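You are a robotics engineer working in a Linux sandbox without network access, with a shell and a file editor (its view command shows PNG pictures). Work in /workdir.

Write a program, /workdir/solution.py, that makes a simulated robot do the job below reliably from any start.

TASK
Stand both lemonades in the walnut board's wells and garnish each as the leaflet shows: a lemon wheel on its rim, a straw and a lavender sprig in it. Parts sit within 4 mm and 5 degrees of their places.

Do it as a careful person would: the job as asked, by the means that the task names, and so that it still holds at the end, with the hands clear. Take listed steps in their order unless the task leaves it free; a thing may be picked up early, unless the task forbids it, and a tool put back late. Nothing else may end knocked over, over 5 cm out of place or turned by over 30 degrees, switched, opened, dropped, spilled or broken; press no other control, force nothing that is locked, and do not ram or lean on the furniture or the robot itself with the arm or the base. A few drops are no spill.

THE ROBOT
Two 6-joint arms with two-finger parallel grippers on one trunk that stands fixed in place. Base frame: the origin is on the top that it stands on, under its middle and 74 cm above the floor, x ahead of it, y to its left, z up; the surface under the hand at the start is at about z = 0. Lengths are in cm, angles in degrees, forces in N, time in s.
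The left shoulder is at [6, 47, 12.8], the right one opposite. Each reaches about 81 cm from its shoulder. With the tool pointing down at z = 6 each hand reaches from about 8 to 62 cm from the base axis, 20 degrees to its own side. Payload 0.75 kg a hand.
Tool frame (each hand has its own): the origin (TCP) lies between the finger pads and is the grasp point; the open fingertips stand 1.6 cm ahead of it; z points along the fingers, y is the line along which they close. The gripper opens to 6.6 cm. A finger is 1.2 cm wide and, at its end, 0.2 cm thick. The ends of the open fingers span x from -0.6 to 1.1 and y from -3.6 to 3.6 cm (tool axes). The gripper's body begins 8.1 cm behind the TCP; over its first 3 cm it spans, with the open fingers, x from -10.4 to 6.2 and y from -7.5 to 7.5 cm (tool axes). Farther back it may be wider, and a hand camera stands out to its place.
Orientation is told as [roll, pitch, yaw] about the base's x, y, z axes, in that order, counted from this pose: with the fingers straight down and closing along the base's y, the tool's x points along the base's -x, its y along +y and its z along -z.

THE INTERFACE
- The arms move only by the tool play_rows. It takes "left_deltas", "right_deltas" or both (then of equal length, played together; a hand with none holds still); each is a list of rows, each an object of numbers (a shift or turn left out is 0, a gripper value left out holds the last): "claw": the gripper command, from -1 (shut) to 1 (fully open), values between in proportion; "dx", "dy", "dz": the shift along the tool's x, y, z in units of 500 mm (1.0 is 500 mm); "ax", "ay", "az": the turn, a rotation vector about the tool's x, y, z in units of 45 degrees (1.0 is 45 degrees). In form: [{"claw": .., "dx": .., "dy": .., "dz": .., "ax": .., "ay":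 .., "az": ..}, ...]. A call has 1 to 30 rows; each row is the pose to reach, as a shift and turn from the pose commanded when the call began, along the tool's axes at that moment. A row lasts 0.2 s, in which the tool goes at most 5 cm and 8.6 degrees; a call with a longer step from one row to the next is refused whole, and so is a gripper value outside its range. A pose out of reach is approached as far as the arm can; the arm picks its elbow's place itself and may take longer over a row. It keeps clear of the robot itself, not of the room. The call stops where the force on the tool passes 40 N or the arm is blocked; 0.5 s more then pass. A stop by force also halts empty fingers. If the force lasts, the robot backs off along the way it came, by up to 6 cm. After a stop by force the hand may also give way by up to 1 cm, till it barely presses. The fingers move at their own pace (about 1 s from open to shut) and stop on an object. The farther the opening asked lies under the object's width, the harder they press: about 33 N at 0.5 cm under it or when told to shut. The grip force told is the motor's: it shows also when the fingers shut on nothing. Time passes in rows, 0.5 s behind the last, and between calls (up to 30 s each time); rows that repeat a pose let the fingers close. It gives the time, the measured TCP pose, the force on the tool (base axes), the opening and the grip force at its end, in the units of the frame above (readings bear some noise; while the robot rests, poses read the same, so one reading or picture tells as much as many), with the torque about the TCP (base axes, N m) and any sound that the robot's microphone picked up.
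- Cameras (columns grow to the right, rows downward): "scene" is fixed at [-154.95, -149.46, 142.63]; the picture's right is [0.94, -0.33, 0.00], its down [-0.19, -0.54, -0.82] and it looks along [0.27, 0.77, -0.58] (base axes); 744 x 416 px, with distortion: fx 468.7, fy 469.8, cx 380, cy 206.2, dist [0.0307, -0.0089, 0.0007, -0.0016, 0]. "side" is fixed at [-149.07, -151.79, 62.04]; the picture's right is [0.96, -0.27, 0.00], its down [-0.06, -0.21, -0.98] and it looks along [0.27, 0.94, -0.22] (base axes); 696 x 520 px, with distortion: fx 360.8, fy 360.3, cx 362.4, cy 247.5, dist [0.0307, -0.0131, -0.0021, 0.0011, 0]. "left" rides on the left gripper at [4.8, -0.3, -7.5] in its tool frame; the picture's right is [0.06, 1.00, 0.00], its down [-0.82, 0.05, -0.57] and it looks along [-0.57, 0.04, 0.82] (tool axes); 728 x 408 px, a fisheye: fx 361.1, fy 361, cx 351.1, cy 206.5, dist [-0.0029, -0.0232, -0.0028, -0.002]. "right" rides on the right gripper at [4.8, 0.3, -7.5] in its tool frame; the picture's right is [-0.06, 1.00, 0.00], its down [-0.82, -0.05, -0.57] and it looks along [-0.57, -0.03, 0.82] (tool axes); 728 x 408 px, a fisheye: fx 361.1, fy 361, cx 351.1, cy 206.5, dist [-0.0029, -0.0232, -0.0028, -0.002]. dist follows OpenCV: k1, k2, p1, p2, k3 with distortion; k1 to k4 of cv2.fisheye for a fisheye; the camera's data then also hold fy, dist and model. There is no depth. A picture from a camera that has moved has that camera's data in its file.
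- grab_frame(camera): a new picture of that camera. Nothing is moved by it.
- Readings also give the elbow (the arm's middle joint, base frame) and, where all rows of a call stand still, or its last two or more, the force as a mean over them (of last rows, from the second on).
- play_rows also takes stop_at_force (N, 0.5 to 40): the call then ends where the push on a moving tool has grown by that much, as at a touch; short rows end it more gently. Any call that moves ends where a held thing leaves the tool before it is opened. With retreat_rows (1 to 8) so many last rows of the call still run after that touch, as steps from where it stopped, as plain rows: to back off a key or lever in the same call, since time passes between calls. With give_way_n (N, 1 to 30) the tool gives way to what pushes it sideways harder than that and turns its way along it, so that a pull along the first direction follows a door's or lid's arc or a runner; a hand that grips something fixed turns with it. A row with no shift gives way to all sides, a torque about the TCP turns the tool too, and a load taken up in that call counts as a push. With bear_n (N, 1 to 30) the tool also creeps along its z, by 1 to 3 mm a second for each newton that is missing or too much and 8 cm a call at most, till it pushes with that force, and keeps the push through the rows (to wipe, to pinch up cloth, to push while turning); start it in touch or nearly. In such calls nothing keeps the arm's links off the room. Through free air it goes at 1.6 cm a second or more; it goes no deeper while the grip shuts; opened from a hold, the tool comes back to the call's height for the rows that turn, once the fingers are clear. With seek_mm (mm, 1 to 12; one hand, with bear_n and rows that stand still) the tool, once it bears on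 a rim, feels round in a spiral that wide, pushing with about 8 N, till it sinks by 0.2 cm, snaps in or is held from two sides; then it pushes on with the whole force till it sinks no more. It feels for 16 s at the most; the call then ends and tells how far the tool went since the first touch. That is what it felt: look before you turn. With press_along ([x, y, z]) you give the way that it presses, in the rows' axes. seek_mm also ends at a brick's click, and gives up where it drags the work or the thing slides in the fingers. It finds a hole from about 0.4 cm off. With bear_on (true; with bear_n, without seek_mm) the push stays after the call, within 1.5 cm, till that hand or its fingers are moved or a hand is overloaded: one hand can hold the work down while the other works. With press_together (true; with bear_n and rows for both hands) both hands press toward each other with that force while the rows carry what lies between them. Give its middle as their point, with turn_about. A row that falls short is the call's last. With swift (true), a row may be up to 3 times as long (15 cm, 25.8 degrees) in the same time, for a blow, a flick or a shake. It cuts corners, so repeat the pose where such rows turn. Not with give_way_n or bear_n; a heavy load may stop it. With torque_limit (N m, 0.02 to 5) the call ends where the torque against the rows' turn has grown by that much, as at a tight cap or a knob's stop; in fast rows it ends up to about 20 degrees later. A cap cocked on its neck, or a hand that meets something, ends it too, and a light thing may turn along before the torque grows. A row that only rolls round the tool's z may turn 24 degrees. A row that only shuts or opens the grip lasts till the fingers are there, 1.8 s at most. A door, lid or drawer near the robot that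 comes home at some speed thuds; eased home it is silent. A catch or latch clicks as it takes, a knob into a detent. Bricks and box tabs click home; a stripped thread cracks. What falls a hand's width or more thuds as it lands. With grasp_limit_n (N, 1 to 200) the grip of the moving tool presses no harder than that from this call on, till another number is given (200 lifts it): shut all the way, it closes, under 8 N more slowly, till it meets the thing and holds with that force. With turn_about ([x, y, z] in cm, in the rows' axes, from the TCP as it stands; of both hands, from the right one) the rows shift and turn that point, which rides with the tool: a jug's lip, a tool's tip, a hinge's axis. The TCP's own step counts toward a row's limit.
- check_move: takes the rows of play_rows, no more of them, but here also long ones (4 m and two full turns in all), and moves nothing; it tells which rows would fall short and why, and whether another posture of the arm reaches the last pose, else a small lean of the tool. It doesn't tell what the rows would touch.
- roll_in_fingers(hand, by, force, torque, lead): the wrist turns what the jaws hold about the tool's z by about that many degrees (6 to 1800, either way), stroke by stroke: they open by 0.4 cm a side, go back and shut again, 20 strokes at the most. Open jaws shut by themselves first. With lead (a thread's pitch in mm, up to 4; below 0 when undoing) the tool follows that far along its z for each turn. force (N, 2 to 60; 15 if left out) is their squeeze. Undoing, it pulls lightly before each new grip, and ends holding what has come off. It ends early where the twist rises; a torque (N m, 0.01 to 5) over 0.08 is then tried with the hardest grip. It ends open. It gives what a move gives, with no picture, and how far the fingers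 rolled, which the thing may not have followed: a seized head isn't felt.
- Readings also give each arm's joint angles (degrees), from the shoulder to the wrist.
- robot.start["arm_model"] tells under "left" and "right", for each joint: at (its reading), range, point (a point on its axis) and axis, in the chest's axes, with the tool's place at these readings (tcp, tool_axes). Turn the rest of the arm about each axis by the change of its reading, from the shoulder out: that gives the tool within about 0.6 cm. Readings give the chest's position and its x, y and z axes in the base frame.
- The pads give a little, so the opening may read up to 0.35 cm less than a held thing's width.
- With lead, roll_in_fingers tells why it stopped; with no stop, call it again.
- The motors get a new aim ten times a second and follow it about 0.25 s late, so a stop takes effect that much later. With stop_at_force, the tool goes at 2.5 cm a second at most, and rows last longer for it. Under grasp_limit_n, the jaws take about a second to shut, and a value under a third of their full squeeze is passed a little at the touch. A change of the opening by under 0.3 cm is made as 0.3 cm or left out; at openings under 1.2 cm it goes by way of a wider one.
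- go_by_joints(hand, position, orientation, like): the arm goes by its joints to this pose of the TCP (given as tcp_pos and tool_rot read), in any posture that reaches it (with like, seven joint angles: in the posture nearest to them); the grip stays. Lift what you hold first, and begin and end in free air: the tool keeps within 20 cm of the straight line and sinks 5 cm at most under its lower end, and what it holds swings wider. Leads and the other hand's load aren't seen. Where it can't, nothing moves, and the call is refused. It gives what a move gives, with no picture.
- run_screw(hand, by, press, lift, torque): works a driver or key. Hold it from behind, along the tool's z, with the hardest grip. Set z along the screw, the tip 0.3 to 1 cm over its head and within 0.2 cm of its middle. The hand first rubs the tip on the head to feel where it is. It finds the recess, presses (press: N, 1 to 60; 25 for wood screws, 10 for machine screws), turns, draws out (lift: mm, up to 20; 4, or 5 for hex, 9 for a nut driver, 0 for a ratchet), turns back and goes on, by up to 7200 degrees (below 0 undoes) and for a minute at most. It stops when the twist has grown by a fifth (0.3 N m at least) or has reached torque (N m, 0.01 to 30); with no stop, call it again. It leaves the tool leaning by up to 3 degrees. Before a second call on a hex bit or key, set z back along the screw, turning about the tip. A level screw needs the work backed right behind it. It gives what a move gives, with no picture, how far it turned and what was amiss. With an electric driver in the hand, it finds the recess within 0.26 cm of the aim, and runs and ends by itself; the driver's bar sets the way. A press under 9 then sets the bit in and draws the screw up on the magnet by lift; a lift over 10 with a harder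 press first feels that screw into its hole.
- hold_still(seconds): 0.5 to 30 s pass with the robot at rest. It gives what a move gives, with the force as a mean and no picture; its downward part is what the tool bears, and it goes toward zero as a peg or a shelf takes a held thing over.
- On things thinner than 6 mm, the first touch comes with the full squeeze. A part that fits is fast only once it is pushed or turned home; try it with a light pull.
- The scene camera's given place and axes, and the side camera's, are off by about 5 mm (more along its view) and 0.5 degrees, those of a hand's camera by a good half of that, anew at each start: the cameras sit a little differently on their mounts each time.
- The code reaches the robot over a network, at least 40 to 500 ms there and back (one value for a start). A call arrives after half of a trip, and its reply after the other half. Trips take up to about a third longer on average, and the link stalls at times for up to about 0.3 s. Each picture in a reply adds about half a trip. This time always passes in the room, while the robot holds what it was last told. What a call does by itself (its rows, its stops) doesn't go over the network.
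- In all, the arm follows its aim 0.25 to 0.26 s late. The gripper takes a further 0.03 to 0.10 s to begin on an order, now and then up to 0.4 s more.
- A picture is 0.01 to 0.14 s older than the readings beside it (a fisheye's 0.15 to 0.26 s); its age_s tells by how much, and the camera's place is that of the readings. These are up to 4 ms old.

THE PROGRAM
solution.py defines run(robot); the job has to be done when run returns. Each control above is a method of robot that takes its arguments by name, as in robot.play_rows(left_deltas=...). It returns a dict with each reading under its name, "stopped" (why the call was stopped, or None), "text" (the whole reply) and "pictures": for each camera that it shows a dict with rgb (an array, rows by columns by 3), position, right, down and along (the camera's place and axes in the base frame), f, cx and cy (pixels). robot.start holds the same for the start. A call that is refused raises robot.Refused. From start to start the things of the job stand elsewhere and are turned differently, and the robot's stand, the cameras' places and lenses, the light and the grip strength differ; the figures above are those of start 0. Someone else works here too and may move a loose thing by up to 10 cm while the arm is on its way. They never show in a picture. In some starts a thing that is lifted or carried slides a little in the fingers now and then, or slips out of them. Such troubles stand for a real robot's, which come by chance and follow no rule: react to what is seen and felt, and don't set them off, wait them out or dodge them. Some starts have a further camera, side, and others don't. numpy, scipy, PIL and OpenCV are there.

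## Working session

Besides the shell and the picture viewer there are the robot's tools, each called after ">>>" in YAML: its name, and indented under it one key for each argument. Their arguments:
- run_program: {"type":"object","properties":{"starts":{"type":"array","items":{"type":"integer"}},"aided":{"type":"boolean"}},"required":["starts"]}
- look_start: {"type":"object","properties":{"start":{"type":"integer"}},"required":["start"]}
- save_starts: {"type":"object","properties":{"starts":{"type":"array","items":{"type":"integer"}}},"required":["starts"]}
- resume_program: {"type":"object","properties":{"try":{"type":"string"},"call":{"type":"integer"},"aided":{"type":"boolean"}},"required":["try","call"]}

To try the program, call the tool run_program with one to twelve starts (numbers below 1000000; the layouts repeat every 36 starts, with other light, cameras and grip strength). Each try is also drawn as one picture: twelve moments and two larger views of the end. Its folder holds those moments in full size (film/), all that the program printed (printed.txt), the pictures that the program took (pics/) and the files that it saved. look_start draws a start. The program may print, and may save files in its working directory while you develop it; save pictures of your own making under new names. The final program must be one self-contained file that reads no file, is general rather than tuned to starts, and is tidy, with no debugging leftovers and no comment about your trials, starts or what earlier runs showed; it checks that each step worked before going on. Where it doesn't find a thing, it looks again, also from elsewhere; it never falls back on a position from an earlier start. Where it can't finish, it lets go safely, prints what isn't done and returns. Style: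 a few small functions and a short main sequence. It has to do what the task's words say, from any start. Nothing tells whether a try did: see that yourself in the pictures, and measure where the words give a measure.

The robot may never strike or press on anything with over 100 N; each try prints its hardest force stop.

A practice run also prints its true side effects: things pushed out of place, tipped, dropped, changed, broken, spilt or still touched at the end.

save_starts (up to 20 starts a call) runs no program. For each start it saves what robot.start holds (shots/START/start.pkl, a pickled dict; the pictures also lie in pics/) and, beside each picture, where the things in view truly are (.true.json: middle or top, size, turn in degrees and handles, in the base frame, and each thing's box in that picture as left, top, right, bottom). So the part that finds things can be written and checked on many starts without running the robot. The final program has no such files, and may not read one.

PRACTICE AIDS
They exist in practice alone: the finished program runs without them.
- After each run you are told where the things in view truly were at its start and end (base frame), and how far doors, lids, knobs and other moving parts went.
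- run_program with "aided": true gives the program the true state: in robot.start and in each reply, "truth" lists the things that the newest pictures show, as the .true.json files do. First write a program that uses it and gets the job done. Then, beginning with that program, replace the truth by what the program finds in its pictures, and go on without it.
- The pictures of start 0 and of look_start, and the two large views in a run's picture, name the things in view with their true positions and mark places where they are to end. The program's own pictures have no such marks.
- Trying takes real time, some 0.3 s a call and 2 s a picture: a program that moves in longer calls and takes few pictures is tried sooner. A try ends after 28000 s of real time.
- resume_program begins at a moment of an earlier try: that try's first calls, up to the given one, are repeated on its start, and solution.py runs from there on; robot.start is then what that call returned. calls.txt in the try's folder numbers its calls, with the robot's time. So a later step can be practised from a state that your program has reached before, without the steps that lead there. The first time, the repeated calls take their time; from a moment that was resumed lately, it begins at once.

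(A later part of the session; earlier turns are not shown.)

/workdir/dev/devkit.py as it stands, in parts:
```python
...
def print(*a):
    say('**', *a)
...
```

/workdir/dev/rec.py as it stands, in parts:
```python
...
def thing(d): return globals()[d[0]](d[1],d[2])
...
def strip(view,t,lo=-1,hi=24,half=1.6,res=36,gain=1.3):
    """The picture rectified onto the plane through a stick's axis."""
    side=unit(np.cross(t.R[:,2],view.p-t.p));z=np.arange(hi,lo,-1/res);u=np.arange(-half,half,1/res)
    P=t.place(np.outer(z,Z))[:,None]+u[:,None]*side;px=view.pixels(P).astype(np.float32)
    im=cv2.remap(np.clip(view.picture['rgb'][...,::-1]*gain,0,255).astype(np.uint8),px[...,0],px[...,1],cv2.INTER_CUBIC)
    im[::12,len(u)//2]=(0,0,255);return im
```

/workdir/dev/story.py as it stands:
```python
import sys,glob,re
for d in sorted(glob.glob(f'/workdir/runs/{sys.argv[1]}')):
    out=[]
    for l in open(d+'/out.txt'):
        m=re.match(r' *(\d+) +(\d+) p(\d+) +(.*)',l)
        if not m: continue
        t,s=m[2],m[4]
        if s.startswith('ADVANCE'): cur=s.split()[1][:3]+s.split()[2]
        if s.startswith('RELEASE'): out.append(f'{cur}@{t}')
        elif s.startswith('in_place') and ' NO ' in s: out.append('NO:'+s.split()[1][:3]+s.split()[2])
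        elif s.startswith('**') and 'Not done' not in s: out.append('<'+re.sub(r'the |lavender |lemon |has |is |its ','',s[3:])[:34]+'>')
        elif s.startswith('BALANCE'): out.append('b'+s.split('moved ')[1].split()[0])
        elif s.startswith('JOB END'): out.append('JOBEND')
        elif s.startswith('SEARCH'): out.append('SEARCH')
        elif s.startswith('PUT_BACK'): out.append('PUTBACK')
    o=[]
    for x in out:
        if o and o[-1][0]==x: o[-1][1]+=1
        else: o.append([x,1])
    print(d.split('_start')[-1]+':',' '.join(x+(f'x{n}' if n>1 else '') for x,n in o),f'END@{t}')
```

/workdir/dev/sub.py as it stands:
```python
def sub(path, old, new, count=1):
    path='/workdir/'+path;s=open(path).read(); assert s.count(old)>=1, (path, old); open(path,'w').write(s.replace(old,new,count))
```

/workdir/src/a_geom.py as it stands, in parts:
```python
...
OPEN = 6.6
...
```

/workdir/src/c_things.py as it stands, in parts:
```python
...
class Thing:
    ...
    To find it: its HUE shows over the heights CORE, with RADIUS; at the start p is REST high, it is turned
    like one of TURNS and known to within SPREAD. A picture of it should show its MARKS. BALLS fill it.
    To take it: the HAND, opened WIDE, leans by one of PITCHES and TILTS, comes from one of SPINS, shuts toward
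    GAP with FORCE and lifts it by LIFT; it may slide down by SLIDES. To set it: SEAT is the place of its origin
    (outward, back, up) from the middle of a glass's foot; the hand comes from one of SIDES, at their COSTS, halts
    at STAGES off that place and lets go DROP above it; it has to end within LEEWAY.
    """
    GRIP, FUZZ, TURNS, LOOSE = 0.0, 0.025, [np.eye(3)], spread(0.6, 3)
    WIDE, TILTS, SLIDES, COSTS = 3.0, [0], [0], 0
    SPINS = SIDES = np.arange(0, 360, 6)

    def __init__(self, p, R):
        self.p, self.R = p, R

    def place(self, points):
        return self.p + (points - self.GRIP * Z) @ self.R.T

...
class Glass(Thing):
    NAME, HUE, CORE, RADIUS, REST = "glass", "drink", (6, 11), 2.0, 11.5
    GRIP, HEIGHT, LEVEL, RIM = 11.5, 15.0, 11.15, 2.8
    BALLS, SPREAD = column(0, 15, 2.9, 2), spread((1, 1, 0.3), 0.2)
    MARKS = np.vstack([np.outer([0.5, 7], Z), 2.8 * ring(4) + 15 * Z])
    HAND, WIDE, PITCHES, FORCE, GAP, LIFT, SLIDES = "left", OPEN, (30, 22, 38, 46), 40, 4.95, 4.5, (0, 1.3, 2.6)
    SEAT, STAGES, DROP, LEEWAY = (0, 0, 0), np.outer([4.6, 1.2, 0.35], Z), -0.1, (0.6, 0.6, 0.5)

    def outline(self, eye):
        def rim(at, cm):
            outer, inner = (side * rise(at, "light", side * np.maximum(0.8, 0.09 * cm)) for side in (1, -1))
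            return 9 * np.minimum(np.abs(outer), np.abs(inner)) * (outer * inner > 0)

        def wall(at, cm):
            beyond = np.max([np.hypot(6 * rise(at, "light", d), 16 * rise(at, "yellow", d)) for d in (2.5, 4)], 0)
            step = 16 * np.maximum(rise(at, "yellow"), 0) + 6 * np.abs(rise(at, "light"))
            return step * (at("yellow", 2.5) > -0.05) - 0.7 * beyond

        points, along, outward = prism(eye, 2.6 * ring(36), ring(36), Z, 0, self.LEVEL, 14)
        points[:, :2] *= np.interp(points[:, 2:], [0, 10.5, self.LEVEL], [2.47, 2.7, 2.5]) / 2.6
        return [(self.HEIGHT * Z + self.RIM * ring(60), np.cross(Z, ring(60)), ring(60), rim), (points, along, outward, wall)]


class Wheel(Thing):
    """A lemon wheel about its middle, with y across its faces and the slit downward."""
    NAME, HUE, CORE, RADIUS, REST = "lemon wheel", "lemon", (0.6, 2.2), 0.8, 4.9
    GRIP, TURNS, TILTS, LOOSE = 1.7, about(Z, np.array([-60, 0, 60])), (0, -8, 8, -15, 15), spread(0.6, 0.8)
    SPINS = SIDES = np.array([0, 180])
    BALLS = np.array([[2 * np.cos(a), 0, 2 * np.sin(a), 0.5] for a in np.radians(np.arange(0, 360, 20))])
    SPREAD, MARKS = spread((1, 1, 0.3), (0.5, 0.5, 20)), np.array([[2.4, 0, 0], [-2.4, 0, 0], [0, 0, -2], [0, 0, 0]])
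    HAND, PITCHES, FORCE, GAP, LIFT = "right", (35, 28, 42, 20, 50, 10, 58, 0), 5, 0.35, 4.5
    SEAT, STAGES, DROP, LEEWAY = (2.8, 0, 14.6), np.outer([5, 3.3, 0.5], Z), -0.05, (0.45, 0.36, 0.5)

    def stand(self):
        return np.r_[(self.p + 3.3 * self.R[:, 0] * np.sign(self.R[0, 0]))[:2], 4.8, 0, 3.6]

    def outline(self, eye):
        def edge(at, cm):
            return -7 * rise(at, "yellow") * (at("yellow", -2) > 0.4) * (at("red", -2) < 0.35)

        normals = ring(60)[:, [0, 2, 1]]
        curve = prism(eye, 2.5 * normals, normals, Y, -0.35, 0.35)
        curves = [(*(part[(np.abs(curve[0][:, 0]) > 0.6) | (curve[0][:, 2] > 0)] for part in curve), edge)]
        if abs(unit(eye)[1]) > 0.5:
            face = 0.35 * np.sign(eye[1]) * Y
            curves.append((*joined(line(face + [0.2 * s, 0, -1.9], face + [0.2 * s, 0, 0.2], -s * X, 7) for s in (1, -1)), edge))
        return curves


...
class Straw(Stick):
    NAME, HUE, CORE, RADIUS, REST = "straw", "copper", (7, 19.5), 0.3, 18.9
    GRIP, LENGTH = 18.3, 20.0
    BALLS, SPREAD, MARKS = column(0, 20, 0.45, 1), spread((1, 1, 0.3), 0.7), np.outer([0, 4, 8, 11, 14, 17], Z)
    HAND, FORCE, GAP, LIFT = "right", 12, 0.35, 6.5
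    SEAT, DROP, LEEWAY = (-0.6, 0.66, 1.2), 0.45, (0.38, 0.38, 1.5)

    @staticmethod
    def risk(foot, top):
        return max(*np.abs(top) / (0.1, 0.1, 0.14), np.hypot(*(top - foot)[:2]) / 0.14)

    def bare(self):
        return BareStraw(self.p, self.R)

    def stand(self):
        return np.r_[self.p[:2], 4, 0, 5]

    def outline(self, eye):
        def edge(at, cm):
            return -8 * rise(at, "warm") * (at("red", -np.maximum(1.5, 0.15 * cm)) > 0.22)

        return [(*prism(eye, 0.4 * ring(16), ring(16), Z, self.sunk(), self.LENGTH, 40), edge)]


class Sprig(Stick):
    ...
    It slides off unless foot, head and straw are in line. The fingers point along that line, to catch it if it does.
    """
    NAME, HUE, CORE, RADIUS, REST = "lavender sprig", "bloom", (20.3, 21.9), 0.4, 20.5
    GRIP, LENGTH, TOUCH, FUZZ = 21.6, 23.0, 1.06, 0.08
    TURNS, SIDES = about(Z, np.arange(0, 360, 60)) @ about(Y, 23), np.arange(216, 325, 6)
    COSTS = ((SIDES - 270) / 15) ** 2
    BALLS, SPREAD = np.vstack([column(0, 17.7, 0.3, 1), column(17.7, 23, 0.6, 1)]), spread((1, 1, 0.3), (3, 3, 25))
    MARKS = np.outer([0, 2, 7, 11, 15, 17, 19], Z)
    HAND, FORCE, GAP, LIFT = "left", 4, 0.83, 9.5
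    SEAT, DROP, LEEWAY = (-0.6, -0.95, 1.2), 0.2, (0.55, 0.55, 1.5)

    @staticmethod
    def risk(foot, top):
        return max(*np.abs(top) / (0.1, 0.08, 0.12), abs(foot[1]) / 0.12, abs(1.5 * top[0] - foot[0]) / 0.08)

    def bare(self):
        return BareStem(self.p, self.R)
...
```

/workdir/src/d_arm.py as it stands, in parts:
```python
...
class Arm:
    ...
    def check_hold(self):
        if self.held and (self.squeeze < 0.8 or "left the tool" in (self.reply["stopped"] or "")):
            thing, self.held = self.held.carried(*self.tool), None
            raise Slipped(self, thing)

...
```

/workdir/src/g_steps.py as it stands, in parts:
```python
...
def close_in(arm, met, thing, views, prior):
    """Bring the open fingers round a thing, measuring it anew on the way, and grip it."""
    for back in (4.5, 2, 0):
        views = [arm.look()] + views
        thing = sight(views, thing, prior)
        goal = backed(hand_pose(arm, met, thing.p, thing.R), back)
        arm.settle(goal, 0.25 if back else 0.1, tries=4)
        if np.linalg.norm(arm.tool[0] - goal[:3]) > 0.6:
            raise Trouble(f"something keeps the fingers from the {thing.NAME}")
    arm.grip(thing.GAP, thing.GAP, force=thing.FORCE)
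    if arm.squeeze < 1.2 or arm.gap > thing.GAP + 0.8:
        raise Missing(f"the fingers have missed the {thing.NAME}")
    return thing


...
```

```bash
cd /workdir; python3 - <<'EOF'
import glob,collections
for d in sorted(glob.glob('/workdir/runs/047_*')):
    T=collections.OrderedDict()
    for l in open(d+'/out.txt'):
        if 'GRIP' in l:
            w=l.split('GRIP')[1].split(); T.setdefault(tuple(w[:4]),[]).append(w[4]+('' if abs(float(w[4].split('/')[1].strip('!'))-float(w[5].split('/')[1]))<1.5 else '>'+w[5]))
    print(d, open(d+'/out.txt').readlines()[-1])
    for k,v in T.items(): print(' '.join(k).ljust(22), ' '.join(v))
EOF
```

```text
/workdir/runs/047_start20  489   944 p34  real 717 s cpu 34

Sprig 3 0 1            0.94/3.2 0.94/3.5 0.86/16.9 0.94/3.6 0.74/22.9 0.78/22.2
Sprig 3 0 1.5          0.94/3.7 0.94/4.2 0.94/3.7 0.94/3.8 0.74/23.6 0.74/23.1
Sprig 3 0 2            0.94/4.5 0.90/5.0 0.97/3.2 0.90/4.4 0.74/23.1 0.74/23.1
Sprig 2.9 0 1          1.05/0.8 1.01/0.5 1.01/1.8 1.01/0.5 0.74/23.3 0.94/0.8
Sprig 2.9 0 2          0.90/4.9 0.86/10.9 0.86/12.1 0.86/11.1 0.82/16.1 0.78/17.2
Sprig 2.8 0 2          0.94/3.7 0.90/4.4 0.94/4.4 0.90/4.2 0.90/3.1 0.90/3.2
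Sprig 1.75 0 1         1.05/0.3 0.94/3.3 1.05/0.4 0.94/3.4 0.74/23.3 0.78/22.8
Sprig 1.75 0 2         0.82/23.6 0.86/11.4 0.94/4.2 0.86/11.4 0.74/23.7 0.86/5.0
Sprig 3 0.75 200       0.86/11.8 0.86/6.3 0.86/10.6 0.90/5.6 0.86/4.5 0.86/4.3
Sprig 3 0.68 200       0.86/19.8 0.86/12.0 0.86/17.9 0.86/14.4 0.78/18.2 0.82/15.9
Sprig 1.75 0.75 200    0.86/6.9 0.86/5.6 0.90/6.8 0.90/5.5 0.78/18.4 0.82/15.7
Sprig 3 0.75 8         0.90/5.0 0.90/4.5 0.86/18.6 0.90/4.0 0.78/18.3 0.82/16.5
Sprig 3 0.75 15        0.86/12.5 0.86/11.4 0.90/5.7 0.90/5.8 0.82/14.6 0.78/16.1
Wheel 3 0 1.5          0.59/3.3 0.43/4.0 0.43/4.1 0.43/4.1
Wheel 3 0 3            0.47/2.8 0.43/5.1 0.43/5.7 0.43/5.4
Wheel 3 0 4            0.43/4.4 0.43/5.4 0.43/5.5 0.43/5.4
Wheel 3 0 5            0.39/6.4 0.39/7.0 0.39/7.0 0.39/6.7
Wheel 3.1 0 3          0.39/12.6 0.39/12.4 0.39/12.8 0.39/12.4
Wheel 2.9 0 3          0.43/3.3 0.43/3.1 0.43/3.4 0.43/3.2
/workdir/runs/047_start30  495   976 p34  real 732 s cpu 45

Sprig 3 0 1            0.83/24.1 0.90/3.4 0.83/22.9 0.76/22.6 0.90/3.3 0.94/3.3
Sprig 3 0 1.5          0.90/4.2 0.90/3.8 0.97/1.5 0.86/3.9 0.90/3.5 0.94/3.4
Sprig 3 0 2            0.90/3.7 0.90/4.5 0.86/11.2 0.86/4.7 0.86/4.7 0.90/4.0
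Sprig 2.9 0 1          1.04/0.5 1.01/0.2 0.97/1.2 0.79/14.7 0.79/14.5 0.86/12.9
Sprig 2.9 0 2          0.79/23.7 0.86/11.6 0.86/15.0 0.83/12.8 0.83/12.4 0.97/1.4
Sprig 2.8 0 2          0.94/2.6 0.90/4.6 0.90/3.6 0.94/2.4 0.90/1.5 0.90/4.6
Sprig 1.75 0 1         0.86/11.5 0.79/23.4 0.90/3.8 0.86/12.6 0.83/13.4 0.94/3.3
Sprig 1.75 0 2         0.79/23.5 0.86/11.8 0.86/3.9 0.86/11.8 0.83/12.7 0.86/12.3
Sprig 3 0.75 200       0.86/13.5 0.83/17.5 0.79/18.2 0.83/17.2 0.79/20.7 0.86/14.9
Sprig 3 0.68 200       0.83/15.0 0.83/16.9 0.79/16.7 0.79/16.7 0.79/17.5 0.83/17.1
Sprig 1.75 0.75 200    0.83/15.0 0.83/14.8 0.79/16.6 0.79/15.7 0.79/18.3 0.86/15.7
Sprig 3 0.75 8         0.86/13.1 0.86/13.7 0.79/16.4 0.79/16.7 0.79/17.0 0.86/15.1
Sprig 3 0.75 15        0.86/11.1 0.86/10.8 0.79/15.5 0.79/17.3 0.79/17.1 0.86/14.5
Wheel 3 0 1.5          0.68/2.3 0.32/3.5 0.32/3.6 0.32/3.5
Wheel 3 0 3            0.68/3.0 0.32/4.9 0.32/4.6 0.32/4.7
Wheel 3 0 4            0.40/2.9 0.32/4.2 0.32/5.1 0.32/4.9
Wheel 3 0 5            0.32/7.5 0.29/7.3 0.29/7.8 0.29/7.6
Wheel 3.1 0 3          0.32/5.6 0.32/5.5 0.32/5.3 0.32/5.2
Wheel 2.9 0 3          0.32/5.3 0.32/5.7 0.32/5.4 0.32/5.4
```

```bash
cd /workdir; cp -r src old/src_0900; python3 - <<'EOF'
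import sys; sys.path.insert(0,'dev')
from sub import sub
sub('src/c_things.py','''    WIDE, TILTS, SLIDES, COSTS = 3.0, [0], [0], 0''','''    WIDE, FORCE, TILTS, SLIDES, COSTS = 3.0, 200, [0], [0], 0''')
sub('src/c_things.py','''HAND, WIDE, PITCHES, FORCE, GAP, LIFT, SLIDES = "left", OPEN, (30, 22, 38, 46), 40, 4.95, 4.5, (0, 1.3, 2.6)''','''HAND, WIDE, PITCHES, GAP, LIFT, SLIDES = "left", OPEN, (30, 22, 38, 46), 4.9, 4.5, (0, 1.3, 2.6)''')
sub('src/c_things.py','''(35, 28, 42, 20, 50, 10, 58, 0), 5, 0.35, 4.5''','''(35, 28, 42, 20, 50, 10, 58, 0), 4, 0, 4.5''')
sub('src/c_things.py','''HAND, FORCE, GAP, LIFT = "right", 12, 0.35, 6.5''','''HAND, GAP, LIFT = "right", 0.35, 6.5''')
sub('src/c_things.py','''HAND, FORCE, GAP, LIFT = "left", 4, 0.83, 9.5''','''HAND, GAP, LIFT = "left", 0.75, 9.5''')
sub('src/d_arm.py','''(self.squeeze < 0.8 or "left the tool"''','''(self.gap < 0.15 or self.squeeze < 0.8 or "left the tool"''')
sub('src/g_steps.py','''arm.squeeze < 1.2 or arm.gap > thing.GAP + 0.8''','''arm.squeeze < 1.2 or not 0.15 < arm.gap < thing.GAP + 0.95''')
EOF
python3 dev/t_rel.py '045_*' | cut -c1-200; python3 dev/story.py '045_start1' | cut -c1-1500;  python3 dev/story.py '045_start26' | cut -c1-1500; python3 dev/story.py '045_start30' | cut -c1-1500; python3 dev/story.py '045_start34' | cut -c1-1500;  python3 dev/story.py '045_start7' | cut -c1-1500; head -c 1500 runs/045_start1/calls.txt
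```

```text
 1 c818  w1 l hd -58 p61 N 0.0 z13.1 b 0.00 | al 0.73 ac  0.01 r 1.20 | e -2.08  1.53 | t15->15 mv  0.0  0.0 z13.1| st t0>0  0.0  0.0 
 1 c971  w1 r hd   1 p46 N 0.1 z13.5 b 0.00 | al 0.67 ac -0.01 r 0.99 | e -0.03  0.09 | t2-> 2 mv  0.0  0.0 z13.5| st t0>0  0.0  0.0 OK
 1 c1129 w1 r hd   9 p46 N 0.0 z13.5 b 0.00 | al 0.66 ac -0.03 r 1.10 | e -0.16  0.04 | t2-> 2 mv  0.0  0.0 z13.5| st t0>0  0.0  0.0 OK
15 c818  w1 l hd -41 p61 N 0.1 z13.5 b 0.00 | al 0.68 ac  0.07 r 1.11 | e  0.10 -0.18 | t4-> 4 mv  0.0  0.0 z13.5| st t0>0  0.0  0.0 OK
15 c1013 w0 l hd -31 p47 N 0.1 z13.5 b 0.00 | al 0.65 ac  0.02 r 1.03 | e  0.18 -0.18 | t4-> 4 mv  0.0  0.0 z13.5| st t0>0  0.0  0.0 OK
19 c834  w1 l hd -34 p55 N 0.0 z13.5 b 0.00 | al 0.63 ac  0.03 r 1.17 | e  0.07 -0.12 | t3-> 3 mv  0.0  0.0 z13.5| st t0>0  0.0  0.0 OK
19 c994  w0 l hd -32 p46 N 0.0 z13.5 b 0.00 | al 0.73 ac -0.03 r 1.02 | e -0.22 -0.16 | t1-> 1 mv  0.0  0.0 z13.5| st t0>0  0.0  0.0 OK
20 c771  w1 l hd -49 p54 N 0.0 z13.5 b 0.00 | al 0.53 ac -0.05 r 1.17 | e -0.04  0.11 | t2-> 2 mv  0.0  0.0 z13.5| st t0>0  0.0  0.0 OK
20 c886  w0 l hd -32 p47 N 0.0 z13.5 b 0.00 | al 0.81 ac  0.04 r 1.11 | e -0.15 -0.07 | t3-> 3 mv  0.0  0.0 z13.5| st t0>0  0.0  0.0 OK
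20 c1046 w1 r hd   3 p49 N 0.1 z13.5 b 0.00 | al 0.47 ac -0.01 r 1.06 | e -0.04  0.07 | t1-> 1 mv  0.0  0.0 z13.5| st t0>0  0.0  0.0 OK
26 c797  w1 l hd -41 p61 N 0.0 z13.5 b 0.00 | al 0.75 ac -0.00 r 1.15 | e -0.08  0.01 | t3-> 3 mv  0.0  0.0 z13.5| st t0>0  0.0  0.0 OK
26 c1159 w0 r hd   3 p62 N 0.1 z13.2 b 0.00 | al 0.18 ac -0.07 r 1.11 | e -1.54 -0.80 | t14->14 mv  0.0  0.0 z13.2| st t6>6  0.0  0.0 
30 c824  w1 l hd -39 p61 N 0.0 z13.5 b 0.00 | al 0.64 ac -0.01 r 0.99 | e  0.07  0.16 | t2-> 2 mv  0.0  0.0 z13.5| st t0>0  0.0  0.0 OK
30 c1229 w0 r hd  18 p55 N 0.0 z13.2 b 0.00 | al 0.55 ac -0.03 r 1.06 | e -1.89 -1.39 | t14->14 mv  0.0  0.0 z13.2| st t5>5  0.0  0.0 
31 c915  w1 l hd -44 p60 N 0.0 z13.5 b 0.00 | al 0.80 ac -0.02 r 1.08 | e -0.01  0.00 | t3-> 3 mv  0.0  0.0 z13.5| st t0>0  0.0  0.0 OK
31 c1022 w0 l hd -14 p60 N 0.1 z13.5 b 0.00 | al 0.70 ac -0.02 r 1.20 | e -0.20 -0.12 | t2-> 2 mv  0.0  0.0 z13.5| st t0>0  0.0  0.0 OK
31 c1185 w0 l hd -13 p62 N 0.1 z13.5 b 0.00 | al 0.57 ac  0.08 r 1.18 | e  0.19 -0.18 | t4-> 4 mv  0.0  0.0 z13.5| st t0>0  0.0  0.0 OK
32 c783  w1 l hd -20 p47 N 0.0 z13.5 b 0.00 | al 0.88 ac  0.03 r 1.12 | e -0.03  0.00 | t3-> 3 mv  0.0  0.0 z13.5| st t0>0  0.0  0.0 OK
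32 c969  w0 l hd  -6 p57 N 0.2 z13.5 b 0.00 | al 0.38 ac  0.01 r 1.13 | e  0.14 -0.40 | t3-> 3 mv  0.0  0.0 z13.5| st t0>0  0.0  0.0 OK
32 c1125 w0 l hd  -6 p52 N 0.2 z13.5 b 0.00 | al 0.52 ac -0.02 r 1.14 | e -0.05 -0.29 | t2-> 2 mv  0.0  0.0 z13.5| st t0>0  0.0  0.0 OK
32 c1253 w0 l hd -11 p55 N 0.0 z13.5 b 0.00 | al 0.43 ac  0.01 r 1.03 | e  0.07 -0.23 | t2-> 2 mv  0.0  0.0 z13.5| st t0>0  0.0  0.0 OK
34 c783  w1 l hd -21 p53 N 0.0 z13.5 b 0.00 | al 0.71 ac  0.01 r 1.04 | e -0.13 -0.03 | t2-> 2 mv  0.0  0.0 z13.5| st t0>0  0.0  0.0 OK
34 c930  w0 l hd  -7 p54 N 0.2 z13.5 b 0.00 | al 0.79 ac -0.04 r 1.04 | e  0.02 -0.12 | t3-> 3 mv  0.0  0.0 z13.5| st t0>0  0.0  0.0 OK
34 c1181 w1 r hd  12 p55 N 0.0 z13.5 b 0.00 | al 0.59 ac -0.01 r 1.01 | e  0.03  0.18 | t2-> 2 mv  0.0  0.0 z13.5| st t0>0  0.0  0.0 OK
 5 c773  w1 l hd -40 p54 N 0.1 z13.5 b 0.00 | al 0.81 ac  0.09 r 1.02 | e -0.03  0.00 | t3-> 3 mv  0.0  0.0 z13.5| st t0>0  0.0  0.0 OK
 5 c891  w0 l hd -29 p54 N 0.0 z13.5 b 0.00 | al 0.80 ac  0.04 r 1.03 | e  0.03  0.04 | t2-> 2 mv  0.0  0.0 z13.5| st t0>0  0.0  0.0 OK
 5 c1056 w1 r hd   3 p53 N 0.0 z13.5 b 0.00 | al 0.97 ac -0.01 r 1.07 | e -0.12 -0.03 | t3-> 3 mv  0.0  0.0 z13.5| st t0>0  0.0  0.0 OK
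 5 c1177 w0 r hd  -4 p53 N 0.2 z13.5 b 0.00 | al 0.83 ac -0.07 r 1.07 | e  0.01 -0.05 | t3-> 3 mv  0.0  0.0 z13.5| st t0>0  0.0  0.0 OK
 7 c1160 w1 r hd   7 p46 N 0.0 z13.5 b 0.00 | al 0.59 ac -0.10 r 1.01 | e  0.10  0.04 | t2-> 2 mv  0.0  0.0 z13.5| st t0>0  0.0  0.0 OK
 8 c834  w1 l hd -34 p61 N 0.0 z13.5 b 0.00 | al 0.73 ac -0.04 r 1.16 | e -0.10 -0.01 | t3-> 3 mv  0.0  0.0 z13.5| st t0>0  0.0  0.0 OK
 8 c935  w0 l hd -29 p52 N 0.0 z13.5 b 0.00 | al 0.90 ac -0.00 r 1.21 | e -0.12 -0.19 | t4-> 4 mv  0.0  0.0 z13.5| st t0>0  0.0  0.0 OK
[-0.19 -0.07] [0.55 0.42]
1: Gla1@350 Gla0@500 Whe0@671 Whe1@834 <straw not where it was> SEARCH Str0@1085 Str1@1246 b0.00 Spr1@1425 NO:Str1 NO:Spr1 NO:Str1 NO:Spr1 NO:Str1 b-0.01 Spr1@1691 NO:Str1x3 b-0.00 Spr1@1968 END@2100
26: Gla1@369 Gla0@516 Whe0@664 Whe1@819 Str0@974 Str1@1152 b0.00 Spr1@1335 b-0.18 <sprig slipped out of fingers> NO:Str0 NO:Spr0 NO:Str0 NO:Spr0 NO:Str0x2 Str0@1802 b0.00 Spr0@1940 NO:Str0 NO:Spr0 NO:Str0 NO:Spr0 NO:Str0x2 END@2101
30: Gla1@300 Gla0@437 Whe0@564 Whe1@712 Str0@858 Str1@1030 <sprig slipped out of fingers> SEARCH b-0.01 Spr1@1261 <fingers have missed sprig> SEARCH b-0.18 <sprig slipped out of fingers> NO:Str0 NO:Spr0 NO:Str0 NO:Spr0 NO:Str0x2 Str0@1779 b-0.01 Spr0@1903 NO:Str0 NO:Spr0 NO:Str0 NO:Spr0 NO:Str0x2 END@2101
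34: Gla1@363 Gla0@516 Whe0@675 Whe1@828 Str0@998 Str1@1172 b-0.02 Spr1@1340 <sprig slipped out of fingers> SEARCH b0.01 Spr0@1583 NO:Spr1x2 <left arm was stopped: stopped in r> <sprig slipped out of fingers> NO:Spr1x2 b0.02 Spr1@2030 JOBEND END@2070
7: Gla1@354 Gla0@498 NO:Whe0 <wheel did not go into place> Whe0@771 Whe1@920 Str0@1093 Str1@1259 b-0.18 <sprig slipped out of fingers> NO:Str1 NO:Spr1 NO:Str1 NO:Spr1 NO:Str1x2 Str1@1765 b0.00 Spr1@1916 END@2101
1 1.7 s play_rows
2 3.4 s play_rows
3 3.6 s check_move
4 6.6 s play_rows
5 6.8 s check_move
6 9.7 s play_rows
7 10.0 s check_move
8 12.5 s play_rows
9 13.7 s hold_still
10 13.9 s grab_frame
11 14.8 s check_move
12 18.1 s play_rows
13 19.3 s hold_still
14 19.6 s grab_frame
15 20.6 s check_move
16 25.7 s play_rows
17 30.6 s play_rows
18 31.9 s hold_still
19 32.1 s grab_frame
20 33.0 s check_move
21 35.5 s play_rows
22 36.8 s hold_still
23 37.0 s grab_frame
24 38.8 s check_move
25 44.9 s play_rows
26 50.8 s play_rows
27 52.1 s hold_still
28 52.3 s grab_frame
29 53.3 s check_move
30 56.2 s play_rows
31 57.5 s hold_still
32 57.7 s grab_frame
33 59.4 s check_move
34 62.9 s play_rows
35 64.1 s hold_still
36 64.3 s grab_frame
37 67.4 s check_move
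38 72.7 s play_rows
39 78.0 s play_rows
40 79.3 s hold_still
41 79.5 s grab_frame
42 80.6 s check_move
43 85.8 s play_rows
44 90.7 s play_rows
45 91.9 s hold_still
46 92.1 s grab_frame
47 93.0 s check_move
48 98.3 s play_rows
49 98.6 s check_move
50 101.1 s play_rows
51 102.3 s hold_still
52 102.5 s grab_frame
53 104.4 s check_move
54 108.5 s play_rows
55 109.8 s hold_still
56 110.0 s grab_frame
57 111.9 s check_move
58 117.2 s play_rows
59 118.4 s hold_still
60 118.6 s grab_frame
61 121.7 s check_move
62 127.2 s play_rows
63 128.4 s hold_still
64 128.6 s grab_frame
65 132.2 s check_move
66 136.3 s play_rows
67 137.6 s hold_still
68 137.8 s grab_frame
69 140.6 s check_move
70 145.8 s play_rows
71 150.7 s play_rows
72 151.9 s hold_still
73 15
```

```bash
cd /workdir; grep -vE "settle" runs/045_start1/out.txt | awk '$2>950' | cut -c1-230 | grep -E "ADV|compare|in_place|sight|\*\*|REL|plumb" | head -70; cat dev/rec.py; sed -n 250,340p src/c_things.py
```

```text
 557   961 p119   sight #39 Straw at [ 21.63 -34.43  10.66] tilt 0.10 | err [-0.06 -0.    0.06] true tilt 0 | q 87:96/87:96 sd 0.12 0.26
 562   971 p120   sight #40 Straw at [ 21.56 -34.47  10.61] tilt 0.08 | err [-0.13 -0.04  0.01] true tilt 0 | q 43:46/88:96/86:96 sd 0.10 0.25
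 565   975 p121   sight #41 Straw at [ 21.57 -34.47  10.6 ] tilt 0.14 | err [-0.12 -0.05 -0.  ] true tilt 0 | q 47:48/44:46/88:96/87:96 sd 0.10 0.24
 569   980 p122   sight #42 Straw at [ 21.63 -34.41  10.58] tilt 0.17 | err [-0.06  0.01 -0.02] true tilt 0 | q 47:48/47:48/45:47/88:96/87:96 sd 0.10 0.24
 572   989 p122 ADVANCE Straw 0 {}
 615  1064 p134   compare #43 Straw at [15.6  -7.17 12.81] tilt 0.57 | err [-0.11 -0.01  0.01] true tilt 1 | q 59:86/55:96/53:80/70:96/38:45/57:96/39:40 83:146/87:164/83:153/89:143/77:149/61:137/0:0 57:107/41:124/72:124/51:114/38:
 615  1064 p134   plumb #44 Straw at [15.57 -7.17 12.89] tilt 0.49 | err [-0.14 -0.    0.09] true tilt 1 coarse [ 0.03 -0.57] fine [-0.29 -0.39] sd [0.07 0.19 0.18] q 66:87/38:96/33:84/60:96/57:65/54:96 []
 623  1085 p135   RELEASE Straw right lean [ 0.02 -0.2 ] believed-true [-0.04  0.03  0.07] true z 12.5 tilt 1
 626  1096 p135 ADVANCE Straw 0 {}
 640  1116 p139   compare #46 Straw at [15.8  -1.61 12.01] tilt 0.31 | err [-0.07 -0.05  0.01] true tilt 0 | q 45:96/41:76/73:96/48:57 94:168/52:86/53:131/0:0 50:124/44:115/48:124/30:34 44:65/38:79/30:65/0:49 sd 0.05 0.28
 640  1116 p139   in_place Straw 0 YES [ 0.12 -0.    0.01]
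 640  1116 p139 ADVANCE Straw 1 {}
 651  1136 p141   sight #47 Straw at [ 23.37 -29.03  10.64] tilt 0.21 | err [0.01 0.08 0.04] true tilt 0 | q 88:96/84:96 sd 0.12 0.25
 656  1144 p142   sight #48 Straw at [ 23.35 -29.06  10.57] tilt 0.30 | err [-0.01  0.05 -0.03] true tilt 0 | q 41:44/87:96/64:96 sd 0.09 0.24
 659  1148 p143   sight #49 Straw at [ 23.4  -29.    10.52] tilt 0.28 | err [ 0.04  0.11 -0.08] true tilt 0 | q 49:49/42:44/86:96/72:96 sd 0.09 0.23
 662  1151 p144   sight #50 Straw at [ 23.43 -28.94  10.53] tilt 0.29 | err [ 0.07  0.17 -0.07] true tilt 0 | q 50:50/50:50/42:44/88:96/78:96 sd 0.09 0.22
 668  1164 p144 ADVANCE Straw 1 {}
 709  1223 p156   compare #51 Straw at [16.18 -7.3  12.71] tilt 0.69 | err [0.07 0.06 0.11] true tilt 1 | q 50:96/44:73/62:85/64:96/60:96/65:96/41:43 79:154/56:109/43:120/83:139/49:118/33:95/0:2 32:115/64:124/41:120/76:124/56:119/
 709  1223 p156   plumb #52 Straw at [16.07 -7.36 12.74] tilt 1.01 | err [-0.05  0.    0.14] true tilt 1 coarse [-0.51  0.52] fine [-0.96  0.31] sd [0.05 0.15 0.13] q 31:96/53:80/59:88/72:96/69:96/70:96 [[33, 54, 45, 66, 85, 74]]
 717  1246 p157   RELEASE Straw right lean [ 0.03 -0.07] believed-true [-0.04 -0.03  0.23] true z 12.3 tilt 0
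 720  1256 p157 ADVANCE Straw 1 {}
 734  1280 p161   compare #54 Straw at [ 16.03 -12.18  12.11] tilt 0.11 | err [-0.01  0.08  0.11] true tilt 0 | q 59:96/55:76/73:96/47:54 27:71/98:153/20:59/11:41 65:109/63:124/57:101/16:19 39:65/41:79/28:65/0:0 sd 0.05 0.27
 734  1280 p161   in_place Straw 1 YES [ 0.33 -0.11  0.11]
 734  1280 p161 ADVANCE Sprig 1 {}
 746  1303 p163   sight #55 Sprig at [26.7   5.12 11.2 ] tilt 23.51 | err [ 0.07  0.11 -0.  ] true tilt 24 | q 57:70/54:70 sd 0.14 2.88
 752  1315 p164   sight #56 Sprig at [26.73  5.11 11.25] tilt 23.50 | err [0.1  0.1  0.05] true tilt 24 | q 10:23/55:70/54:70 sd 0.15 2.88
 755  1318 p165   sight #57 Sprig at [26.7   5.08 11.31] tilt 23.54 | err [0.07 0.07 0.11] true tilt 24 | q 10:26/16:26/56:70/52:70 sd 0.11 2.87
 758  1322 p166   sight #58 Sprig at [26.73  5.02 11.36] tilt 23.60 | err [0.1  0.01 0.16] true tilt 24 | q 9:26/11:27/15:26/58:70/54:70 sd 0.14 2.88
 761  1331 p166 ADVANCE Sprig 1 {}
 801  1389 p178   compare #59 Sprig at [14.76 -7.15 14.11] tilt 2.81 | err [0.05 0.12 0.21] true tilt 2 | q 29:60/46:59/52:66/45:54/46:66/56:64/12:26 48:124/54:143/70:126/95:151/81:130/52:117/0:0 75:105/51:124/63:117/59:117/66:110
 801  1389 p178   plumb #60 Sprig at [14.76 -7.13 14.  ] tilt 2.28 | err [0.05 0.14 0.1 ] true tilt 2 coarse [2.73 0.64] fine [2.12 0.84] sd [0.07 0.1  0.11] q 22:103/67:103/66:103/44:103/64:103/69:103 [[45, 81, 0, 46, 85, 70], [6
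 818  1425 p181   RELEASE Sprig left lean [2.01 0.67] believed-true [-2.39  0.97  0.8 ] true z 13.1 tilt 15
 821  1435 p181 ADVANCE Straw 1 {}
 835  1456 p185   compare #63 Straw at [ 16.04 -12.13  12.06] tilt 0.05 | err [-0.    0.13  0.06] true tilt 0 | q 51:96/88:96/64:96/20:22 108:162/74:130/67:123/0:0 43:124/72:124/45:112/0:0 46:79/48:79/22:45/0:0 sd 0.04 0.21
 835  1456 p185   in_place Straw 1 NO [ 0.4  -0.15  0.06]
 835  1456 p185   compare #64 Sprig at [ 17.1  -13.56  13.1 ] tilt 15.21 | err [ 0.04 -0.   -0.  ] true tilt 15 | q 42:61/41:64/46:70/11:26 110:162/75:131/67:123/0:0 45:124/72:124/43:112/0:0 40:79/49:79/16:45/0:0 sd 0.06 0.83
 835  1456 p185   in_place Sprig 1 NO [-1.35 -3.21 -0.52]
 847  1476 p188   compare #65 Straw at [ 16.17 -12.17  12.07] tilt 0.50 | err [0.12 0.1  0.07] true tilt 0 | q 77:85/85:96/48:96/56:96/89:96/61:96/22:23 99:150/50:106/69:139/109:162/75:131/69:125/0:0 64:124/64:124/47:117/41:124/72
 847  1476 p188   in_place Straw 1 NO [ 0.36 -0.11  0.06]
 847  1476 p188   compare #66 Sprig at [ 17.   -13.52  13.13] tilt 14.82 | err [-0.06  0.03  0.03] true tilt 15 | q 40:54/45:65/46:66/43:60/43:64/48:70/11:26 99:150/49:106/59:139/108:162/74:130/67:123/0:0 65:124/61:124/41:118/43:1
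 847  1476 p188   in_place Sprig 1 NO [-1.37 -3.21 -0.46]
 847  1476 p188 ADVANCE Straw 1 {'Str1': 0, 'Spr1': 0}
 860  1504 p190   sight #67 Sprig at [ 17.11 -13.52  13.28] tilt 14.88 | err [0.05 0.04 0.18] true tilt 15 | q 34:58/30:70 sd 0.15 0.83
 865  1514 p191   sight #68 Sprig at [ 16.99 -13.49  13.03] tilt 16.11 | err [-0.07  0.07 -0.07] true tilt 15 | q 21:27/39:59/30:70 sd 0.13 0.91
 868  1517 p192   sight #69 Sprig at [ 17.05 -13.52  13.18] tilt 15.83 | err [-0.01  0.03  0.08] true tilt 15 | q 18:28/19:27/34:58/29:70 sd 0.14 0.88
 871  1521 p193   sight #70 Sprig at [ 17.03 -13.51  13.14] tilt 15.93 | err [-0.02  0.05  0.04] true tilt 15 | q 18:30/18:26/20:27/36:58/27:70 sd 0.13 0.87
 875  1534 p193 ADVANCE Straw 1 {}
 895  1560 p200   compare #71 Straw at [ 16.08 -12.16  11.32] tilt 0.14 | err [ 0.03  0.1  -0.68] true tilt 0 | q 54:90/63:96/36:96/0:0 57:119/46:102/32:95/0:0 54:124/58:112/72:124/0:0 15:65/46:79/37:65/0:0 sd 0.06 0.24
 895  1560 p200   in_place Straw 1 NO [ 0.36 -0.13 -0.68]
 913  1586 p206   compare #72 Straw at [ 16.   -12.23  12.11] tilt 0.16 | err [-0.04  0.03  0.11] true tilt 0 | q 82:96/75:96/52:70/63:82/84:96/56:96/0:0 76:155/46:83/22:54/57:120/46:102/32:95/0:0 60:113/62:124/62:97/53:124/59:113
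 913  1586 p206   in_place Straw 1 YES [ 0.34 -0.12  0.11]
 913  1586 p206 ADVANCE Sprig 1 {}
 957  1660 p218   compare #73 Sprig at [14.75 -7.03 14.37] tilt 2.24 | err [-0.16  0.14  0.07] true tilt 2 | q 37:59/51:62/57:69/41:49/52:70/50:58/20:30 80:145/66:114/33:92/50:76/31:77/59:134/0:0 56:124/72:124/54:109/59:120/65:124
 957  1660 p218   plumb #74 Sprig at [14.75 -7.04 14.46] tilt 1.98 | err [-0.17  0.13  0.16] true tilt 2 coarse [ 2.23 -0.19] fine [1.98 0.11] sd [0.07 0.1  0.12] q 71:103/72:103/54:87/44:66/58:103/62:103 [[42, 54, 28, 16, 63, 43]
 971  1691 p221   RELEASE Sprig right lean [1.91 0.32] believed-true [-0.08  0.19  0.27] true z 13.5 tilt 2
 974  1700 p221 ADVANCE Straw 1 {}
 988  1720 p225   compare #77 Straw at [ 16.05 -12.2   12.18] tilt 0.10 | err [0.01 0.07 0.18] true tilt 0 | q 56:96/69:90/70:96/0:37 26:89/40:100/65:114/0:0 36:103/71:114/65:124/0:0 15:65/43:79/36:65/0:0 sd 0.06 0.30
 988  1720 p225   in_place Straw 1 NO [ 0.42 -0.16  0.2 ]
 988  1720 p225   compare #78 Sprig at [ 14.74 -12.39  13.5 ] tilt 2.76 | err [-0.11  0.18 -0.  ] true tilt 2 | q 38:62/39:69/44:70/22:26 26:89/40:101/66:114/0:0 39:103/72:114/69:124/0:0 16:65/43:79/35:65/0:0 sd 0.07 0.44
 988  1720 p225   in_place Sprig 1 YES [ 0.26 -0.12  0.  ]
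1002  1749 p228   compare #79 Straw at [ 16.02 -12.22  12.13] tilt 0.26 | err [-0.03  0.04  0.13] true tilt 0 | q 81:92/72:96/68:94/57:96/67:90/66:96/0:37 60:64/81:136/58:121/26:89/40:100/66:114/0:0 45:107/63:124/61:124/36:104/67:
1002  1749 p228   in_place Straw 1 NO [ 0.37 -0.12  0.13]
1002  1749 p228 ADVANCE Straw 1 {'Str1': 0}
1016  1779 p230   sight #80 Sprig at [ 14.63 -12.11  13.84] tilt 3.61 | err [-0.22  0.46  0.34] true tilt 2 | q 15:70/35:65 sd 0.14 0.53
1022  1795 p231   sight #81 Sprig at [ 14.57 -12.18  13.52] tilt 3.28 | err [-0.28  0.39  0.02] true tilt 2 | q 20:26/13:70/40:67 sd 0.11 0.51
1025  1799 p232   sight #82 Sprig at [ 14.62 -12.19  13.54] tilt 3.21 | err [-0.22  0.38  0.04] true tilt 2 | q 19:28/21:26/11:70/42:68 sd 0.12 0.51
1028  1802 p233   sight #83 Sprig at [ 14.52 -12.18  13.69] tilt 3.32 | err [-0.33  0.38  0.19] true tilt 2 | q 17:28/18:28/21:26/19:70/40:66 sd 0.11 0.50
1033  1817 p233 ADVANCE Straw 1 {}
1053  1845 p240   compare #84 Straw at [ 16.02 -12.09  11.56] tilt 1.00 | err [-0.02  0.17 -0.44] true tilt 0 | q 61:75/75:96/73:96/0:0 64:115/62:116/66:135/0:0 64:124/59:116/66:124/0:0 5:43/59:79/28:65/0:0 sd 0.06 0.24
1053  1845 p240   in_place Straw 1 NO [ 0.34 -0.12 -0.62]
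exec(open('/workdir/dev/lib.py').read())
exec(open('/workdir/dev/sheet.py').read().split("if __name__")[0])
import re
KEY={k:v.capitalize() if v in('board','glass','wheel','straw','sprig') else v for k,v in KEY.items()}
MID=dict(Board=.85,Glass=7.5,Wheel=0,Straw=10,Sprig=11.5)
def thing(d): return globals()[d[0]](d[1],d[2])
class Run:
    def __init__(s,name):
        s.dir=glob.glob(f'/workdir/runs/{name}')[0];d=pickle.load(open(s.dir+'/rec.pkl','rb'));s.rec,s.pics,s.ready,s.d=d['rec'],d['pics'],d['ready'],d
        s.files=sorted((f for f in glob.glob(s.dir+'/pics/*.png') if not f.split('/')[-1].startswith('000_')),key=lambda f:int(f.split('/')[-1].split('_')[0]))[-len(s.pics):]
    def picture(s,k): return dict(s.pics[k],rgb=cv2.imread(s.files[k])[...,::-1].copy())
    def view(s,d):
        p,R=d['tool'];v=View(s.picture(d['k']),d['tool'],(R.T@(d['p']-p),R.T@d['R']),d['gap']);v.k=d['k'];return v
    def case(s,i):
        r=s.rec[i];return [s.view(d) for d in r['views']],[thing(t) for t in r['things']],r['spreads']
    def truth(s,i,name,near):
        r=s.rec[i];g=r['gauge'];T=[t for d in sorted(r['views'],key=lambda d:-d['k'])[:3] for t in s.pics[d['k']]['truth'] or [] if KEY.get(t['name'].split()[0])==name]
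        if not T: return None
        t=min(T,key=lambda t:np.linalg.norm(g[1]@t['centre']+g[2]-near).round(0));return np.r_[g[1]@t['centre']+g[2],t['yaw']+g[0],t['tilt']]
def draw(view,curves,zoom=3,box=None,size=None,flip=True,gain=1.0,text=''):
    """curves: list of (points, colour)"""
    px=[view.pixels(np.asarray(c[0]).reshape(-1,3)) for c in curves]
    if box is None:
        allp=np.vstack(px); c=(allp.min(0)+allp.max(0))/2
        if size is None: size=(200,140)
        box=(c-np.array(size)/2).round().astype(int).tolist()+list(size)
    x,y,w,h=box
    M=np.array([[zoom,0,-x*zoom],[0,zoom,-y*zoom]],float)
    im=cv2.warpAffine(np.clip(view.picture['rgb'][...,::-1]*gain,0,255).astype(np.uint8),M,(int(w*zoom),int(h*zoom)),flags=cv2.INTER_CUBIC)
    for p,c in zip(px,curves):
        for u in (p-[x,y])*zoom:
            if np.all(np.abs(u)<1e4): cv2.circle(im,tuple((u*16).astype(int).tolist()),16,c[1],-1,cv2.LINE_AA,4)
    if flip: im=im[::-1,::-1].copy()
    if text: cv2.putText(im,text,(4,16),0,0.5,(0,255,0),1,cv2.LINE_AA)
    return im
def overlay(view,things,zoom=3,size=(200,200),reach=.1,text='',gain=1.2,box=None):
    cur=[]
    for t in things:
        pts,sl,g,c=find_edges(view,t,reach);ok=np.abs(g)<1.2
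        cur+=[(pts[ok],(0,255,0)),(pts[~ok],(0,0,255))]
    if not sum(len(c[0]) for c in cur): cur=[(things[0].p[None],(255,0,0))]
    return draw(view,cur,zoom,size=size,text=text,gain=gain,box=box)
def strip(view,t,lo=-1,hi=24,half=1.6,res=36,gain=1.3):
    """The picture rectified onto the plane through a stick's axis."""
    side=unit(np.cross(t.R[:,2],view.p-t.p));z=np.arange(hi,lo,-1/res);u=np.arange(-half,half,1/res)
    P=t.place(np.outer(z,Z))[:,None]+u[:,None]*side;px=view.pixels(P).astype(np.float32)
    im=cv2.remap(np.clip(view.picture['rgb'][...,::-1]*gain,0,255).astype(np.uint8),px[...,0],px[...,1],cv2.INTER_CUBIC)
    im[::12,len(u)//2]=(0,0,255);return im
        def stem(at, cm):
            core = np.mean([at("leaf", d * cm) for d in (-0.24, -0.12, -0.06, 0, 0, 0.06, 0.12, 0.24)], 0)
            return 5 * core * (1 - np.minimum(at("leaf", -1.2 * cm), at("leaf", 1.2 * cm))) * (
                1 + np.clip(trough(at, "light", np.maximum(0.8, 0.12 * cm)), 0, 0.3))

        def end(at, cm):
            return 7 * (at("yellow", 0.25 * cm) - at("yellow", -0.25 * cm)) * (at("yellow", -0.25 * cm) < -0.1)

        side = unit(np.cross(Z, eye))
        ends = joined(line(z * Z - 0.3 * side, z * Z + 0.3 * side, s * Z, 3) for z, s in ((17.6, -1), (22.7, 1)))
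        return [(*line(17.8 * Z, 22.6 * Z, side, 20), head), (*line(self.sunk() * Z, 17.6 * Z, side, 44), stem), (*ends, end)]


class BareStraw(Straw):
    """A straw that shows from end to end."""

    def sunk(self):
        return 0


class BareStem(Sprig):
    """A sprig's stem that shows from end to end, with the board behind its foot."""
    FUZZ = 0.01

    def sunk(self):
        return 0

    def outline(self, eye):
        def stem(at, cm):
            half = np.maximum(0.8, 0.1 * cm)
            dark, green = np.maximum([trough(at, "light", half), trough(at, "red", half + 0.5)], 0)
            return 10 * dark * (at("red") < 0) + 40 * green

        def foot(at, cm):
            inside, outside = ([at("red", side * d) for d in (3, 5, 8)] for side in (-1, 1))
            return 20 * rise(at, "red") * (np.min(outside, 0) > np.max(inside, 0) + 0.05)

        side = unit(np.cross(Z, eye))
        return [(*line(0.2 * Z, 17.5 * Z, side, 100), stem), (*line(-0.07 * (Z + side), -0.07 * (Z - side), -Z, 3), foot)]


KINDS = Glass, Wheel, Straw, Sprig


def varied(views, point, count):
    """Some of the views, near to a point and from directions that differ."""
    sights = np.array([view.p - point for view in views]).reshape(-1, 3)
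    apart, chosen = np.ones(len(views)), []
    for _ in range(min(count, len(views))):
        chosen.append(np.argmax(apart / np.linalg.norm(sights, axis=1)))
        apart = np.minimum(apart, np.linalg.norm(unit(sights) - unit(sights[chosen[-1]]), axis=1))
    return [views[i] for i in chosen]


def spot(kind, views, low, high):
    """Things of a kind that stand between two corners, the surest first: where the views agree on their hue."""
    cells = grid(low, high, 0.4)
    heights = kind.REST - kind.GRIP + np.linspace(*kind.CORE, 5)
    points = np.dstack([cells, np.zeros(cells.shape[:2])])[:, :, None] + np.outer(heights, Z)
    votes = count = 0
    for view in views:
        pixels = view.pixels(points)
        shown = view.shows(pixels)
        votes, count = votes + np.mean(view.at(kind.HUE, pixels) * shown, -1), count + shown.mean(-1)
    score = gaussian_filter(np.maximum(votes / (count + 0.8) - 0.3, 0), kind.RADIUS / 0.8) - 0.02
    fits = []
    for cell in peaks(score, cells, 6, 4):
        p = np.r_[cell, kind.REST]
        near = varied([view for view in views if view.shows(view.pixels(p[None]))[0]], p, 6)
        if len(near) > 1:
            spreads = [STRAY] * len(near) + [kind.SPREAD]
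            tries = [measure(near, [kind(p, R)], spreads, (1.5, 0.8, 0.4)) for R in kind.TURNS]
            fits.append(measure(near, max(tries, key=lambda fit: fit.hits.sum()).things, spreads))
    return sorted(fits, key=quality, reverse=True)


def spot_board(view, count=3):
    """Likely poses of the board: a walnut patch of its shape on bright ground."""
    cells = grid((-10, -45), (50, 45), 0.5)
    pixels = view.pixels(np.dstack([cells, np.full(cells.shape[:2], 1.2)]))
    wood, shown = view.at("walnut", pixels), view.shows(pixels)
    bright = (view.at("blue", pixels) > 0.4) * (view.at("red", pixels) < 0.1)
    scores, turns = [], about(Z, np.arange(0, 180, 6))
    for R in turns:
        local = np.abs(grid((-17, -17), (17.1, 17.1), 0.5) @ R[:2, :2])
        inner, outer = (np.all(local < Board.HALF + margin, -1) * 1.0 for margin in (0, 3))
        scores.append(sum(cv2.filter2D(image * shown, -1, kernel, borderType=cv2.BORDER_CONSTANT) for image, kernel in
                          ((wood - 0.3 - 0.5 * bright, inner), (0.3 * bright - wood, outer - inner))))
    places = np.dstack([cells, np.argmax(scores, 0)])
    return [Board(np.r_[x, y, 0], turns[int(i)]) for x, y, i in peaks(np.max(scores, 0), places, count, 5)]
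```

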